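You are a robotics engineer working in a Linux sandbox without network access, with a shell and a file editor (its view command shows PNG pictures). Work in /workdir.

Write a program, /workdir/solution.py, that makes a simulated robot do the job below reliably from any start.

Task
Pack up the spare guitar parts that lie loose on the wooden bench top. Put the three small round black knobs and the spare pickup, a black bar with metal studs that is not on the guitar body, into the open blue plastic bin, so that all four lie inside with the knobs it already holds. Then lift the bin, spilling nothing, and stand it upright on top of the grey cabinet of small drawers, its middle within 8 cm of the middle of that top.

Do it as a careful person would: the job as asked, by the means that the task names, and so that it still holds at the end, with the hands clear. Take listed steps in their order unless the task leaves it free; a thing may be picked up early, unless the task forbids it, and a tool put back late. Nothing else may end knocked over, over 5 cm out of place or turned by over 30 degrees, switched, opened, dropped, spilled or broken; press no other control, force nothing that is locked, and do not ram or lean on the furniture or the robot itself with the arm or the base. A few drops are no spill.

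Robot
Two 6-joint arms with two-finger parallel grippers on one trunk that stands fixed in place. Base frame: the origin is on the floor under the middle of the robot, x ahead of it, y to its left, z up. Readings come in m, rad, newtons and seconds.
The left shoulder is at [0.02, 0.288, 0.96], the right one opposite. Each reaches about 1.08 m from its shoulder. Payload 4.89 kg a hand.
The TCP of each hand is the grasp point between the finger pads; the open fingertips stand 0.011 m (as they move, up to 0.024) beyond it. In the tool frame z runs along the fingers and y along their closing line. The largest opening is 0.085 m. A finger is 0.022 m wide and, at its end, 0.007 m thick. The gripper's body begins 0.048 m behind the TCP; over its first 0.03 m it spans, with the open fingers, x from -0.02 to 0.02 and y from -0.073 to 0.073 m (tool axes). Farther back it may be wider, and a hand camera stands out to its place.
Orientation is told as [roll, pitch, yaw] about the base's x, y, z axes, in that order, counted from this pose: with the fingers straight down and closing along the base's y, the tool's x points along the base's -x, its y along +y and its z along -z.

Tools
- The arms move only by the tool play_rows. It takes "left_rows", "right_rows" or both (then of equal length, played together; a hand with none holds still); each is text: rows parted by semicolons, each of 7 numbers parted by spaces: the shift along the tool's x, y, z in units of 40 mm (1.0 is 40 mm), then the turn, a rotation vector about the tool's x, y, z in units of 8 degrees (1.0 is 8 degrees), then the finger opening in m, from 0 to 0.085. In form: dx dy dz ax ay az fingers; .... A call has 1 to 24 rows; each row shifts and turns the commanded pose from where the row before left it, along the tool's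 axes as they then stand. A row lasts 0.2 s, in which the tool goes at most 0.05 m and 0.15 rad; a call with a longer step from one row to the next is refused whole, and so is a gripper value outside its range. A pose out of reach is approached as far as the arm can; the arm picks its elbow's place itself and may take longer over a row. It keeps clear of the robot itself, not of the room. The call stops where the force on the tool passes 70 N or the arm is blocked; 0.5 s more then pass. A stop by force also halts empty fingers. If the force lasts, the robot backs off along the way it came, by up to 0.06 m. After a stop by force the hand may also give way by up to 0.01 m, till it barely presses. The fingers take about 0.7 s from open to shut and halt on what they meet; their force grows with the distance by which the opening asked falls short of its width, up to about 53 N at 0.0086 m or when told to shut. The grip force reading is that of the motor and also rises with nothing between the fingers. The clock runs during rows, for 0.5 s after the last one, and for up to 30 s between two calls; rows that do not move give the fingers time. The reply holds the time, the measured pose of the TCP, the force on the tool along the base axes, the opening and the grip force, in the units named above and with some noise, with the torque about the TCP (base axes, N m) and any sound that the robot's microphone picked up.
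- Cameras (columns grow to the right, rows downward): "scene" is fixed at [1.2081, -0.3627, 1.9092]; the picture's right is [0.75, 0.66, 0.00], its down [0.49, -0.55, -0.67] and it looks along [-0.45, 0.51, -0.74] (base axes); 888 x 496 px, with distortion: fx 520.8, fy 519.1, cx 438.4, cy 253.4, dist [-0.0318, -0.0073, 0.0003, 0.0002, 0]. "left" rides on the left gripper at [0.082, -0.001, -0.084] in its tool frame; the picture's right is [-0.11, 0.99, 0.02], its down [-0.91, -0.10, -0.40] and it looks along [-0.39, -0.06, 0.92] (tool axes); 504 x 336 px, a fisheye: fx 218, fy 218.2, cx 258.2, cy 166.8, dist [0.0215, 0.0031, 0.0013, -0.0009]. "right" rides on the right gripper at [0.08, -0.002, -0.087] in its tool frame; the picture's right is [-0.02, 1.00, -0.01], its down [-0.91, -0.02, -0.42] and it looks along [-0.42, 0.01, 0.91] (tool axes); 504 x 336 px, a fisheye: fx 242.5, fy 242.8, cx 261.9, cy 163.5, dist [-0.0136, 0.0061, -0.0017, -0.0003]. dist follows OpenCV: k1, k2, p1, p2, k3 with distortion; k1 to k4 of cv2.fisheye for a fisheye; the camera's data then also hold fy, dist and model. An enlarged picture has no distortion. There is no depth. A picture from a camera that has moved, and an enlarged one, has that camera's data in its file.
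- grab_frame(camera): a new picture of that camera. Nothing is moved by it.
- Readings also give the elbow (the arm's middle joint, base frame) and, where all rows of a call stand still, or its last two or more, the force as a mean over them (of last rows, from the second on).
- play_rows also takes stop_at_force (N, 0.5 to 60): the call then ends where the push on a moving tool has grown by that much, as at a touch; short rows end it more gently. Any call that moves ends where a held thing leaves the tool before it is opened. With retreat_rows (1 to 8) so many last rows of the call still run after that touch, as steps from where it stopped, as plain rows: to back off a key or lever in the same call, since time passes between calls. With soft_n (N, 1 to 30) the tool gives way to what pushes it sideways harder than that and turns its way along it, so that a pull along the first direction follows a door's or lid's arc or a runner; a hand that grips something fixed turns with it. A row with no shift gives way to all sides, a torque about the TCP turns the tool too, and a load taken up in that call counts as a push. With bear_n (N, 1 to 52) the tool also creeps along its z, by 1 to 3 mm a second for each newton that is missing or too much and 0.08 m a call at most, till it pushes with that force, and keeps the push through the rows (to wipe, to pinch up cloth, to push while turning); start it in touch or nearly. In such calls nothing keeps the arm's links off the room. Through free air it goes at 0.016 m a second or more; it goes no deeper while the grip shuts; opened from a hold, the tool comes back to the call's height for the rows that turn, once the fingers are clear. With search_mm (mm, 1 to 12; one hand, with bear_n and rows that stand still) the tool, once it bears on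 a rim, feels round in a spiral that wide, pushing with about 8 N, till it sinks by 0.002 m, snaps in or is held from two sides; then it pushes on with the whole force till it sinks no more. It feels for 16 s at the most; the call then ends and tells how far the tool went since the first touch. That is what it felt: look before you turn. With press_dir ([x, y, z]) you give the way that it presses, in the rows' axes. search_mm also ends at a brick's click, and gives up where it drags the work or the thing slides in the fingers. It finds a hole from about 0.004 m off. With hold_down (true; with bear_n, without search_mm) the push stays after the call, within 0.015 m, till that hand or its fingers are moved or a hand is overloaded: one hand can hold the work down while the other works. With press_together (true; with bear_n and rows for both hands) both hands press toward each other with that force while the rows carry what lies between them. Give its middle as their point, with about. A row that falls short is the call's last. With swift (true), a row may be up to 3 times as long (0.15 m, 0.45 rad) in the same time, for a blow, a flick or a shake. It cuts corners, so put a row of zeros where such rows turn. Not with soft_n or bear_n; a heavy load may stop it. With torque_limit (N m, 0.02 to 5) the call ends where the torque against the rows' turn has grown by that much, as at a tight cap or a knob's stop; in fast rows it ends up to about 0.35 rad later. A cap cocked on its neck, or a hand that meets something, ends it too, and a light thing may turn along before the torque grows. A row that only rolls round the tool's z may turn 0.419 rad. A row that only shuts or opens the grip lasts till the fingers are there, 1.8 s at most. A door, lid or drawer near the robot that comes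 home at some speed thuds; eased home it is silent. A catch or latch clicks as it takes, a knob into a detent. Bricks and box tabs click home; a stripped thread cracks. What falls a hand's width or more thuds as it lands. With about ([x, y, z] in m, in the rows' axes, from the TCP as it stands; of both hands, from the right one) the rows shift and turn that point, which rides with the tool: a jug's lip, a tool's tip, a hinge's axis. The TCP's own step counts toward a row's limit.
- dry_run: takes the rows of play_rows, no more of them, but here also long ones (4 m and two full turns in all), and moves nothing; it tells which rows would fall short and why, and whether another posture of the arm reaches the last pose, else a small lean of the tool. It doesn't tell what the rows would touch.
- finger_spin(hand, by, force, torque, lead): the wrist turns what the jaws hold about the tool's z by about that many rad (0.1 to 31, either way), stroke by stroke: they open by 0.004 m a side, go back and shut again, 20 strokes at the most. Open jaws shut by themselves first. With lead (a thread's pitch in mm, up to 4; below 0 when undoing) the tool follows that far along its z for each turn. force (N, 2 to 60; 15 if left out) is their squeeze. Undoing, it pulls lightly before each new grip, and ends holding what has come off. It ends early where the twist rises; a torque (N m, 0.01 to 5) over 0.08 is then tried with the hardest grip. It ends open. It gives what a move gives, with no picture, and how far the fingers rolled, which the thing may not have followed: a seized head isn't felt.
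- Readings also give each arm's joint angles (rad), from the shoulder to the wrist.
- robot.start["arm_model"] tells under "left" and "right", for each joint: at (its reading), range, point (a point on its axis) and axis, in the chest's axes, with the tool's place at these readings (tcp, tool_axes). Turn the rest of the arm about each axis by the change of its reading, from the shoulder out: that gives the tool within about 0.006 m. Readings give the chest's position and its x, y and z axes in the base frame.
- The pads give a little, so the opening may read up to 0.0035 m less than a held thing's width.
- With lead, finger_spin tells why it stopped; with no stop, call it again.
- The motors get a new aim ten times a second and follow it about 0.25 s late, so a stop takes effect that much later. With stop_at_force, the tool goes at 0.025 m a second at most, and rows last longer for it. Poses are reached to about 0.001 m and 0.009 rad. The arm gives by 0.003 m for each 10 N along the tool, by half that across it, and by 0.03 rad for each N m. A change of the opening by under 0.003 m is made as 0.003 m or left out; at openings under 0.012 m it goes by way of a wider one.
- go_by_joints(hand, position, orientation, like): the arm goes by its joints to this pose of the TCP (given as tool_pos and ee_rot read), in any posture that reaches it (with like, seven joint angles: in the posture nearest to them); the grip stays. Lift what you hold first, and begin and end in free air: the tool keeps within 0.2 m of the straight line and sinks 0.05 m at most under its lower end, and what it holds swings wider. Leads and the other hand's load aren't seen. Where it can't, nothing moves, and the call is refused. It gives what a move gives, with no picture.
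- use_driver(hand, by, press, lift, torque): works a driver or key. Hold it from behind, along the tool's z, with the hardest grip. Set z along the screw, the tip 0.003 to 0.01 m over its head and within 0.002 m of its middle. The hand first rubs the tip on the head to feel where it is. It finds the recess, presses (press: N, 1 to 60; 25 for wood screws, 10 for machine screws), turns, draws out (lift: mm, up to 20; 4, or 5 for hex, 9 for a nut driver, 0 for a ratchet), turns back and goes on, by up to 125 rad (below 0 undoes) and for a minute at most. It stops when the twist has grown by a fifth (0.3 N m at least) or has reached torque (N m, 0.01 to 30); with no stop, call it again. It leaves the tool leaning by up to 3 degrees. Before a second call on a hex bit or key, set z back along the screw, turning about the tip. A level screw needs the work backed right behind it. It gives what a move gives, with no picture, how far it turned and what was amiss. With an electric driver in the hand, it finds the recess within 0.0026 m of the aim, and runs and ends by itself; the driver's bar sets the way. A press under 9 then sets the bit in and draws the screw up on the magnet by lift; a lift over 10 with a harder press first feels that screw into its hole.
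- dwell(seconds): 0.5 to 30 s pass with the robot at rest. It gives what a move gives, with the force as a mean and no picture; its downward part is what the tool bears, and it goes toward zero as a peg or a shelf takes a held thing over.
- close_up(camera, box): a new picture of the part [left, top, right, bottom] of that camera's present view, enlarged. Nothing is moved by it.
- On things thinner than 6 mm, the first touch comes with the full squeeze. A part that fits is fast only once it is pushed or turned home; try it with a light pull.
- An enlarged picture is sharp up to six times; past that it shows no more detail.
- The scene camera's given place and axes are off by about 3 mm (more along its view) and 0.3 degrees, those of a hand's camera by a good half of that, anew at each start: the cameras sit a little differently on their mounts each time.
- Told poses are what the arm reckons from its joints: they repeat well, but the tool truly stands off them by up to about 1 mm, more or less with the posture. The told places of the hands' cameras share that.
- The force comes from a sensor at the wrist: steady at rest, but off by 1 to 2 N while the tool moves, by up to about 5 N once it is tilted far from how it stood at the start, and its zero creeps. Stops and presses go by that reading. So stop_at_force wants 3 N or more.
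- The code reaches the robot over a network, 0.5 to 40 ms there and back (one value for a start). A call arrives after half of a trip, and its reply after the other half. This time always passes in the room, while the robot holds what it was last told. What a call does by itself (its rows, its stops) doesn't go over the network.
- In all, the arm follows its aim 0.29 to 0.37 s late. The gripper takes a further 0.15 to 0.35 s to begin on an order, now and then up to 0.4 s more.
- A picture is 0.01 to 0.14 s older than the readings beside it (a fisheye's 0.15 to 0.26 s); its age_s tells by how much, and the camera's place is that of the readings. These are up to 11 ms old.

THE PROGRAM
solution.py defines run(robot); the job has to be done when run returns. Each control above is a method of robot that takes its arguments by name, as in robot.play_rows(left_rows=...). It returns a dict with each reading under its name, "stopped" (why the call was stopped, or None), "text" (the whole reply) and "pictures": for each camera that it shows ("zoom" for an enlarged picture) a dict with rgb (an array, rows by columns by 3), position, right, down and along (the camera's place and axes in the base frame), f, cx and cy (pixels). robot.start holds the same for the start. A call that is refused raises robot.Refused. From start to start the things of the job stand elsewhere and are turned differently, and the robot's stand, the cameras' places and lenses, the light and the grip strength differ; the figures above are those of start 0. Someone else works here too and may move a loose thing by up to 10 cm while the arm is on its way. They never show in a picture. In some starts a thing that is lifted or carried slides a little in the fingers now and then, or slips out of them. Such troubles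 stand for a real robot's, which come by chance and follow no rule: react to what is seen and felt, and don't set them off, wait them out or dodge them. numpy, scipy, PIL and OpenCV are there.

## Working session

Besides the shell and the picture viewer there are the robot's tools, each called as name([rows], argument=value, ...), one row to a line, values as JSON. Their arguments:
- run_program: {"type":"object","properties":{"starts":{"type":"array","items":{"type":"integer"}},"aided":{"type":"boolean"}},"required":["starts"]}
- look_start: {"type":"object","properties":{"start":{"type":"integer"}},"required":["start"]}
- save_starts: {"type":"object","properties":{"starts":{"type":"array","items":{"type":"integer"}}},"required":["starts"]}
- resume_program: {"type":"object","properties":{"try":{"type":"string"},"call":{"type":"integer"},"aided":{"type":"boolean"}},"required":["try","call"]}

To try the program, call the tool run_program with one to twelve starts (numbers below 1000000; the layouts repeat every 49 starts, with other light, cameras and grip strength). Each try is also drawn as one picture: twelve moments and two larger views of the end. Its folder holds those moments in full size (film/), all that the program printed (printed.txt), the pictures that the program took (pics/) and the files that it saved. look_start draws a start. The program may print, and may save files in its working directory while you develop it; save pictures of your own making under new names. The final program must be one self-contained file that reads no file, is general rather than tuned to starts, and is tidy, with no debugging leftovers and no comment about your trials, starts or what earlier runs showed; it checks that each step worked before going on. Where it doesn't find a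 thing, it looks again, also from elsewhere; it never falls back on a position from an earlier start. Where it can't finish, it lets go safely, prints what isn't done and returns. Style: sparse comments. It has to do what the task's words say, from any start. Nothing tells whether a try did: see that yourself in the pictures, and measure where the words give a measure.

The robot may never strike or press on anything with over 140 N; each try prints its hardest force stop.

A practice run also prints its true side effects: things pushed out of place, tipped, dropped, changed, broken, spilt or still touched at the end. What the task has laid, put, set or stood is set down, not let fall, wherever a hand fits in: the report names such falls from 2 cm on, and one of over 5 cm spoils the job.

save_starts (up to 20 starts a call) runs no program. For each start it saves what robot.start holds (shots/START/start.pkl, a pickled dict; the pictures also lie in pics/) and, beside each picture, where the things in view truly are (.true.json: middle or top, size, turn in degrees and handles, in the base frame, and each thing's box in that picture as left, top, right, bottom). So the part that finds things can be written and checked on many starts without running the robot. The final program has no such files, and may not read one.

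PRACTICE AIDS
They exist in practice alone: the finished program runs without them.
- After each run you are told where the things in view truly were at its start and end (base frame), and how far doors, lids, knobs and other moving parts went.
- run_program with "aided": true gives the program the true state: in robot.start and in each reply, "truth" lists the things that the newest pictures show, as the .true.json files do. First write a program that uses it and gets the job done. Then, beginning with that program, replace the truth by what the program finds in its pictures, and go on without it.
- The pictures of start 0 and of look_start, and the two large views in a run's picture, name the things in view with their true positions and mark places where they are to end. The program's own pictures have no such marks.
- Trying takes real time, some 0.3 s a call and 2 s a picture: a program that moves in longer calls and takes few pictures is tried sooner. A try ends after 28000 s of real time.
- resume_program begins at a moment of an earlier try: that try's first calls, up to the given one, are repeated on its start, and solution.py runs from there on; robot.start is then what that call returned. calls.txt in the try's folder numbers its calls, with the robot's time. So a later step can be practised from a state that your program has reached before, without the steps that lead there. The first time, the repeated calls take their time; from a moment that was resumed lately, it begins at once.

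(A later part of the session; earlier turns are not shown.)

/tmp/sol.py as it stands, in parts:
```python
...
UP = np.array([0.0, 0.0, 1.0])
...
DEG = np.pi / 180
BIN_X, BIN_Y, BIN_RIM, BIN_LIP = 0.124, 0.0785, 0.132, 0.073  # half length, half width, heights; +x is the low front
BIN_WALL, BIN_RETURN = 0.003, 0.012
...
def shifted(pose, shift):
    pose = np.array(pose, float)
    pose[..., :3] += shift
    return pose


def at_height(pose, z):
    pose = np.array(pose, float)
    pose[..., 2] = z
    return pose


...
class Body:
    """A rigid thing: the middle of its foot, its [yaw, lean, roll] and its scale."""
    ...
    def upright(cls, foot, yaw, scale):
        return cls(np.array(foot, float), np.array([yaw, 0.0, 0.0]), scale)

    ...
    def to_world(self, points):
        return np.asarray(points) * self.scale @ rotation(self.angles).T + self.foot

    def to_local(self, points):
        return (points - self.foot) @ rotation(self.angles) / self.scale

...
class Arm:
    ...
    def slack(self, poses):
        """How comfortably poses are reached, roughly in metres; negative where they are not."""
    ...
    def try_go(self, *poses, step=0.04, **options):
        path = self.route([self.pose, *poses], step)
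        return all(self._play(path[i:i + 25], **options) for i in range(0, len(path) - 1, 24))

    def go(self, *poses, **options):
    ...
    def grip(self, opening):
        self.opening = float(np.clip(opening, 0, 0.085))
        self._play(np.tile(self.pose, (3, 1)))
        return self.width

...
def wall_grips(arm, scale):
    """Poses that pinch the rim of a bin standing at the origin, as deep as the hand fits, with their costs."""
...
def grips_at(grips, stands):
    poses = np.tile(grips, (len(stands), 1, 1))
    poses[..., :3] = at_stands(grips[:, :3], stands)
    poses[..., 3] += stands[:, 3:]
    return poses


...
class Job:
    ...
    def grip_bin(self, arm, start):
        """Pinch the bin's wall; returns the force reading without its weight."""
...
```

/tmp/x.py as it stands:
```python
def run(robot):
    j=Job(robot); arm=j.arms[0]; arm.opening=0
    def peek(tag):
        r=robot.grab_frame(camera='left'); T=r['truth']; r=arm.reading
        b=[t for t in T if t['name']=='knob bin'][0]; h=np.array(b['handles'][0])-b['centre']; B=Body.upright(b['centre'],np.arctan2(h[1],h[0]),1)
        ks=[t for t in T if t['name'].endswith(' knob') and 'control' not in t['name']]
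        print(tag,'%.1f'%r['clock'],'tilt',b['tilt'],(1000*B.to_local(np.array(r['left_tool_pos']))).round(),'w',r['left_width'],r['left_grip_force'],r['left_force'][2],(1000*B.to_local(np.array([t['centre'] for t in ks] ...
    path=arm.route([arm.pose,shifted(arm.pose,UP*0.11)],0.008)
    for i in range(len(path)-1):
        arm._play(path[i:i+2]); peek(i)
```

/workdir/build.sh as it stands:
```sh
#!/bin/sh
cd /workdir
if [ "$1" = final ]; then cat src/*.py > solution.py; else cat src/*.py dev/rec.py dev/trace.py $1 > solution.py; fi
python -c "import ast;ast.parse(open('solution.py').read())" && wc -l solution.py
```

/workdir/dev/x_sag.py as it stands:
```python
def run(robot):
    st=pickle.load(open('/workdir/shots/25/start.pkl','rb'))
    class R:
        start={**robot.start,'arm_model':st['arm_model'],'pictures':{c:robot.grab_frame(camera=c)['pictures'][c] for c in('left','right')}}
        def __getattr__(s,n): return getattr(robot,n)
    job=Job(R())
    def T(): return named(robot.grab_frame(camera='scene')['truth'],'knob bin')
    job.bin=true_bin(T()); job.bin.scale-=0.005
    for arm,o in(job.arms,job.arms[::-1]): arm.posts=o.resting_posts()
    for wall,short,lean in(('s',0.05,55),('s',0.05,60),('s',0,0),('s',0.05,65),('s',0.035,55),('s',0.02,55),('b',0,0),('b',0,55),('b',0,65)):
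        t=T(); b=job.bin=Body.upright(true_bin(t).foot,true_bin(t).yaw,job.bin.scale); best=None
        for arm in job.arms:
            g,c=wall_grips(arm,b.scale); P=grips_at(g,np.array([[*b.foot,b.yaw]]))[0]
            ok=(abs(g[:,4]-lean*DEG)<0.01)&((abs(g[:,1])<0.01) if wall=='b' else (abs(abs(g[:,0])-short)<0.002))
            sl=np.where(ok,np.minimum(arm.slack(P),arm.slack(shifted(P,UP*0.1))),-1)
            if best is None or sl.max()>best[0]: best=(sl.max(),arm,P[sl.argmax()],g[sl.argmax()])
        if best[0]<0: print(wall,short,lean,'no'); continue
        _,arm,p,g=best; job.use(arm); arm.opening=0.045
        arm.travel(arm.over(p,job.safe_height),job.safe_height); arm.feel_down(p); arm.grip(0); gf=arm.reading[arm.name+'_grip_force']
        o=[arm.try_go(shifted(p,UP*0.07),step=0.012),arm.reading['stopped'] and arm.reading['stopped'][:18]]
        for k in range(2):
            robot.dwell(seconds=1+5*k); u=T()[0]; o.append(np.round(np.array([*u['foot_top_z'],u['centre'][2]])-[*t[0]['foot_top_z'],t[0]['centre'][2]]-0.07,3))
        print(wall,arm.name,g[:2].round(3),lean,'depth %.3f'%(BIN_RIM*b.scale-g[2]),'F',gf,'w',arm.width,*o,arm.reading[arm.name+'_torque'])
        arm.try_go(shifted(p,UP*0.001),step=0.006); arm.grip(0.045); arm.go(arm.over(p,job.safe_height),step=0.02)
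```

View /workdir/view/t.png

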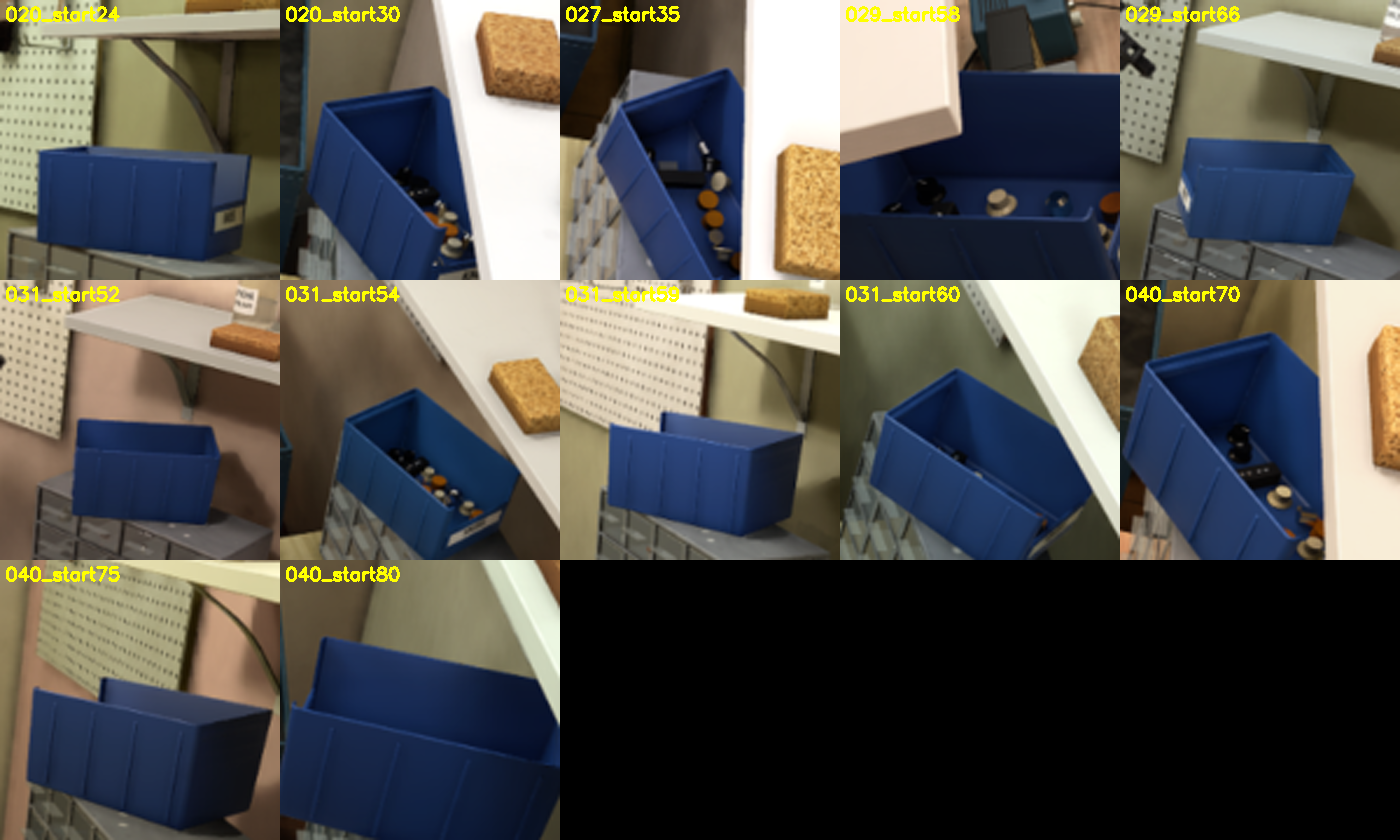

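```bash
cd /workdir && cat > /tmp/x0.py <<'E'
def run(robot):
    j=Job(robot); arm=j.arms[0]; b=j.bin; out=[]; last=[None]
    def peek(tag):
        T=robot.grab_frame(camera='scene')['truth']+robot.grab_frame(camera='left')['truth']; r=arm.reading
        T=list({(t['name'],tuple(np.round(t.get('centre',[0]),2))):t for t in T}.values())
        b=[t for t in T if t['name']=='knob bin'][0]; h=np.array(b['handles'][0])-b['centre']; B=Body.upright(b['centre'],np.arctan2(h[1],h[0]),1)
        ks=[t for t in T if t['name'].endswith(' knob') and 'control' not in t['name']]
        print(tag,'tilt',b['tilt'],(1000*B.to_local(np.array(r['left_tool_pos']))).round(),len(ks),(1000*B.to_local(np.array([t['centre'] for t in ks])).mean(0)[:2]).round(),max(t['tilt'] for t in ks),r.get('heard',''))
    start=np.array([*b.to_world(np.array([X,-(BIN_Y-BIN_WALL/2)*b.scale,BIN_RIM*b.scale-DEPTH])/b.scale),b.yaw,LEAN*DEG,0])
    j.grip_bin(arm,start)
    if SQUEEZE: arm.grip(SQUEEZE)
    arm.go(shifted(start,UP*0.025),step=0.012); peek('up %s'%arm.reading['left_grip_force'])
    end=np.array([0.85,0.3,1.21,-60*DEG,LEAN*DEG,0]); raised=at_height(start,1.21)
    for p in (shifted(start,UP*0.14),raised,end):
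        arm.try_go(p,step=0.025); peek('')
E
(echo "X,DEPTH,LEAN,SQUEEZE=0.045,0.014,50,0"; cat /tmp/x0.py) > /tmp/x.py; ./build.sh "/tmp/res.py /tmp/x.py"
```

```text
1788 solution.py
```

resume_program(try="031_start54", call=166, aided=true)

```text
start 54: the program crashed; ended at 369 s after 7 calls; force stops 0; side effects: knob bin is still touched; picture: runs/042_start54/film.png
truly, at the start (base frame, m): control knob middle [0.274, 0.177, 0.805], turned 142.0 degrees; knob bin middle [0.797, -0.169, 0.856], turned -34.0 degrees; control knob middle [0.399, 0.297, 0.805], turned -123.0 degrees; control knob middle [0.476, 0.17, 0.805], turned 22.0 degrees; spare pickup middle [0.543, 0.143, 0.806], turned 65.0 degrees; parts cabinet top top [0.962, 0.645, 1.076], turned -42.0 degrees
truly, at the end (base frame, m): knob bin middle [0.797, -0.169, 0.856], turned -34.0 degrees; control knob middle [0.83, -0.102, 0.809], turned -116.0 degrees; control knob middle [0.806, -0.1, 0.809], turned -9.0 degrees; spare pickup middle [0.814, -0.135, 0.81], turned -28.0 degrees; parts cabinet top top [0.962, 0.645, 1.076], turned -42.0 degrees; dome knob middle [0.73, -0.202, 0.81], turned -34.0 degrees; skirted knob middle [0.754, -0.171, 0.808], turned 107.0 degrees; barrel knob middle [0.775, -0.143, 0.807], turned -112.0 degrees; barrel knob middle [0.785, -0.189, 0.807], turned 154.0 degrees; skirted knob middle [0.76, -0.23, 0.808], turned 13.0 degrees; dome knob middle [0.805, -0.157, 0.81], turned -65.0 degrees; bass neck middle [0.773, 0.113, 0.816], turned -42.0 degrees; neck screw middle [1.009, 0.02, 0.8], turned 7.0 degrees; neck screw middle [0.957, 0.097, 0.8], turned 27.0 degrees; roll of copper tape middle [1.121, -0.181, 0.822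], turned -42.0 degrees; neck screw middle [0.982, 0.132, 0.8], turned -13.0 degrees
truly, parts that move: E tuning key turns from 0 (shut) to 360 (open) degrees: -0 at the start, -0 to -0 on the way, -0 at the end; A tuning key turns from 0 (shut) to 360 (open) degrees: -0 at the start, -0 to -0 on the way, -0 at the end; D tuning key turns from 0 (shut) to 360 (open) degrees: -0 at the start, -0 to -0 on the way, -0 at the end; G tuning key turns from 0 (shut) to 360 (open) degrees: -0 at the start, -0 to -0 on the way, -0 at the end; winder crank turns from 0 (shut) to 360 (open) degrees: 0 at the start, 0 to 0 on the way, 0 at the end; winder bobbin turns from 0 (shut) to 360 (open) degrees: 0 at the start, 0 to 0 on the way, 0 at the end; top left parts cabinet drawer slides from 0 (shut) to 116 (open) mm: 0 at the start, 0 to 0 on the way, 0 at the end; top second parts cabinet drawer slides from 0 (shut) to 116 (open) mm: 0 at the start, 0 to 0 on the way, 0 at the end
Traceback (most recent call last):
  File "solution.py", line 1783, in run
    j.grip_bin(arm,start)
    ~~~~~~~~~~^^^^^^^^^^^
  File "solution.py", line 1519, in grip_bin
    raise Setback("the fingers met something on the way down to the bin's rim")
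<run_path>.Setback: the fingers met something on the way down to the bin's rim
```

```bash
cd /workdir && python - <<'E'
s=open('/tmp/x0.py').read()
s=s.replace("arm=j.arms[0]","arm=j.arms[HAND]").replace("camera='left'","camera=arm.name").replace("'left_tool_pos'","arm.name+'_tool_pos'").replace("'left_grip_force'","arm.name+'_grip_force'")
a=s.index("    start=np.array"); b=s.index("    j.grip_bin")
s=s[:a]+'''    G,_=wall_grips(arm,b.scale); S=grips_at(G,np.array([[*b.foot,b.yaw]]))[0]
    k=(abs(G[:,0]-X)*100+abs(G[:,4]-LEAN*DEG)+(arm.slack(S)<0)*99+(abs(G[:,1])<0.01)*99).argmin(); start=S[k]; print(G[k].round(3),BIN_RIM*b.scale)
'''+s[b:]
s=s.replace("end=np.array([0.85,0.3,1.21,-60*DEG,LEAN*DEG,0]); raised=at_height(start,1.21)","raised=at_height(start,1.19); end=shifted(raised,np.array([-0.15,0.2,0]))")
s=s.replace("raised,end):","raised,end,raised):")
open('/tmp/x0.py','w').write(s)
E
(echo "HAND,X,LEAN,SQUEEZE=1,0.05,55,0"; cat /tmp/x0.py) > /tmp/x.py; ./build.sh "/tmp/res.py /tmp/x.py"
```

```text
1789 solution.py
```

resume_program(try="031_start54", call=166, aided=true)

```text
start 54: the program ran to its end; ended at 377 s after 26 calls; force stops 0; side effects: knob bin is still touched; picture: runs/043_start54/film.png
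truly, at the start (base frame, m): control knob middle [0.274, 0.177, 0.805], turned 142.0 degrees; knob bin middle [0.797, -0.169, 0.856], turned -34.0 degrees; control knob middle [0.399, 0.297, 0.805], turned -123.0 degrees; control knob middle [0.476, 0.17, 0.805], turned 22.0 degrees; spare pickup middle [0.543, 0.143, 0.806], turned 65.0 degrees; parts cabinet top top [0.962, 0.645, 1.076], turned -42.0 degrees
truly, at the end (base frame, m): control knob middle [0.862, -0.13, 1.064], turned -25.0 degrees; knob bin middle [0.796, -0.174, 1.117], turned -34.0 degrees; control knob middle [0.827, -0.108, 1.066], turned -115.0 degrees; control knob middle [0.803, -0.106, 1.067], turned -9.0 degrees; spare pickup middle [0.81, -0.142, 1.069], turned -28.0 degrees; parts cabinet top top [0.962, 0.645, 1.076], turned -42.0 degrees; dome knob middle [0.726, -0.21, 1.078], turned -34.0 degrees; skirted knob middle [0.75, -0.179, 1.073], turned 107.0 degrees; barrel knob middle [0.771, -0.151, 1.07], turned -112.0 degrees; barrel knob middle [0.782, -0.198, 1.071], turned 154.0 degrees; skirted knob middle [0.756, -0.238, 1.075], turned 13.0 degrees; dome knob middle [0.802, -0.165, 1.071], turned -65.0 degrees; dome knob middle [0.806, -0.223, 1.073], turned -159.0 degrees; skirted knob middle [0.833, -0.184, 1.067], turned -18.0 degrees
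[ 0.05  -0.067  0.101  3.142  0.96   0.   ] 0.11529910754570406
up 51.1 tilt 1 [ 46. -66.  66.] 8 [21. -3.] 1 
 tilt 5 [ 42. -66.  72.] 8 [26. -4.] 5 
 tilt 5 [ 42. -66.  72.] 8 [26. -4.] 5 
 tilt 5 [ 42. -65.  72.] 7 [18. -5.] 5 
 tilt 5 [ 43. -66.  73.] 8 [26. -4.] 5
```

```bash
cd /workdir/dev && python resume.py 040_start70 589 'dict()' && cd .. && sed -i "s/    if SQUEEZE: arm.grip(SQUEEZE)/    peek('grip')/; s/step=0.012); peek/step=0.012); arm.upward_force(); peek/; s/1\.19)/1.3)/" /tmp/x0.py; (echo "HAND,X,LEAN,SQUEEZE=1,0.05,55,0"; cat /tmp/x0.py) > /tmp/x.py; ./build.sh "/tmp/res.py /tmp/x.py"
```

```text
589.1 ['327 589.1 s dwell\n', '328 589.1 s grab_frame\n']
1789 solution.py
```

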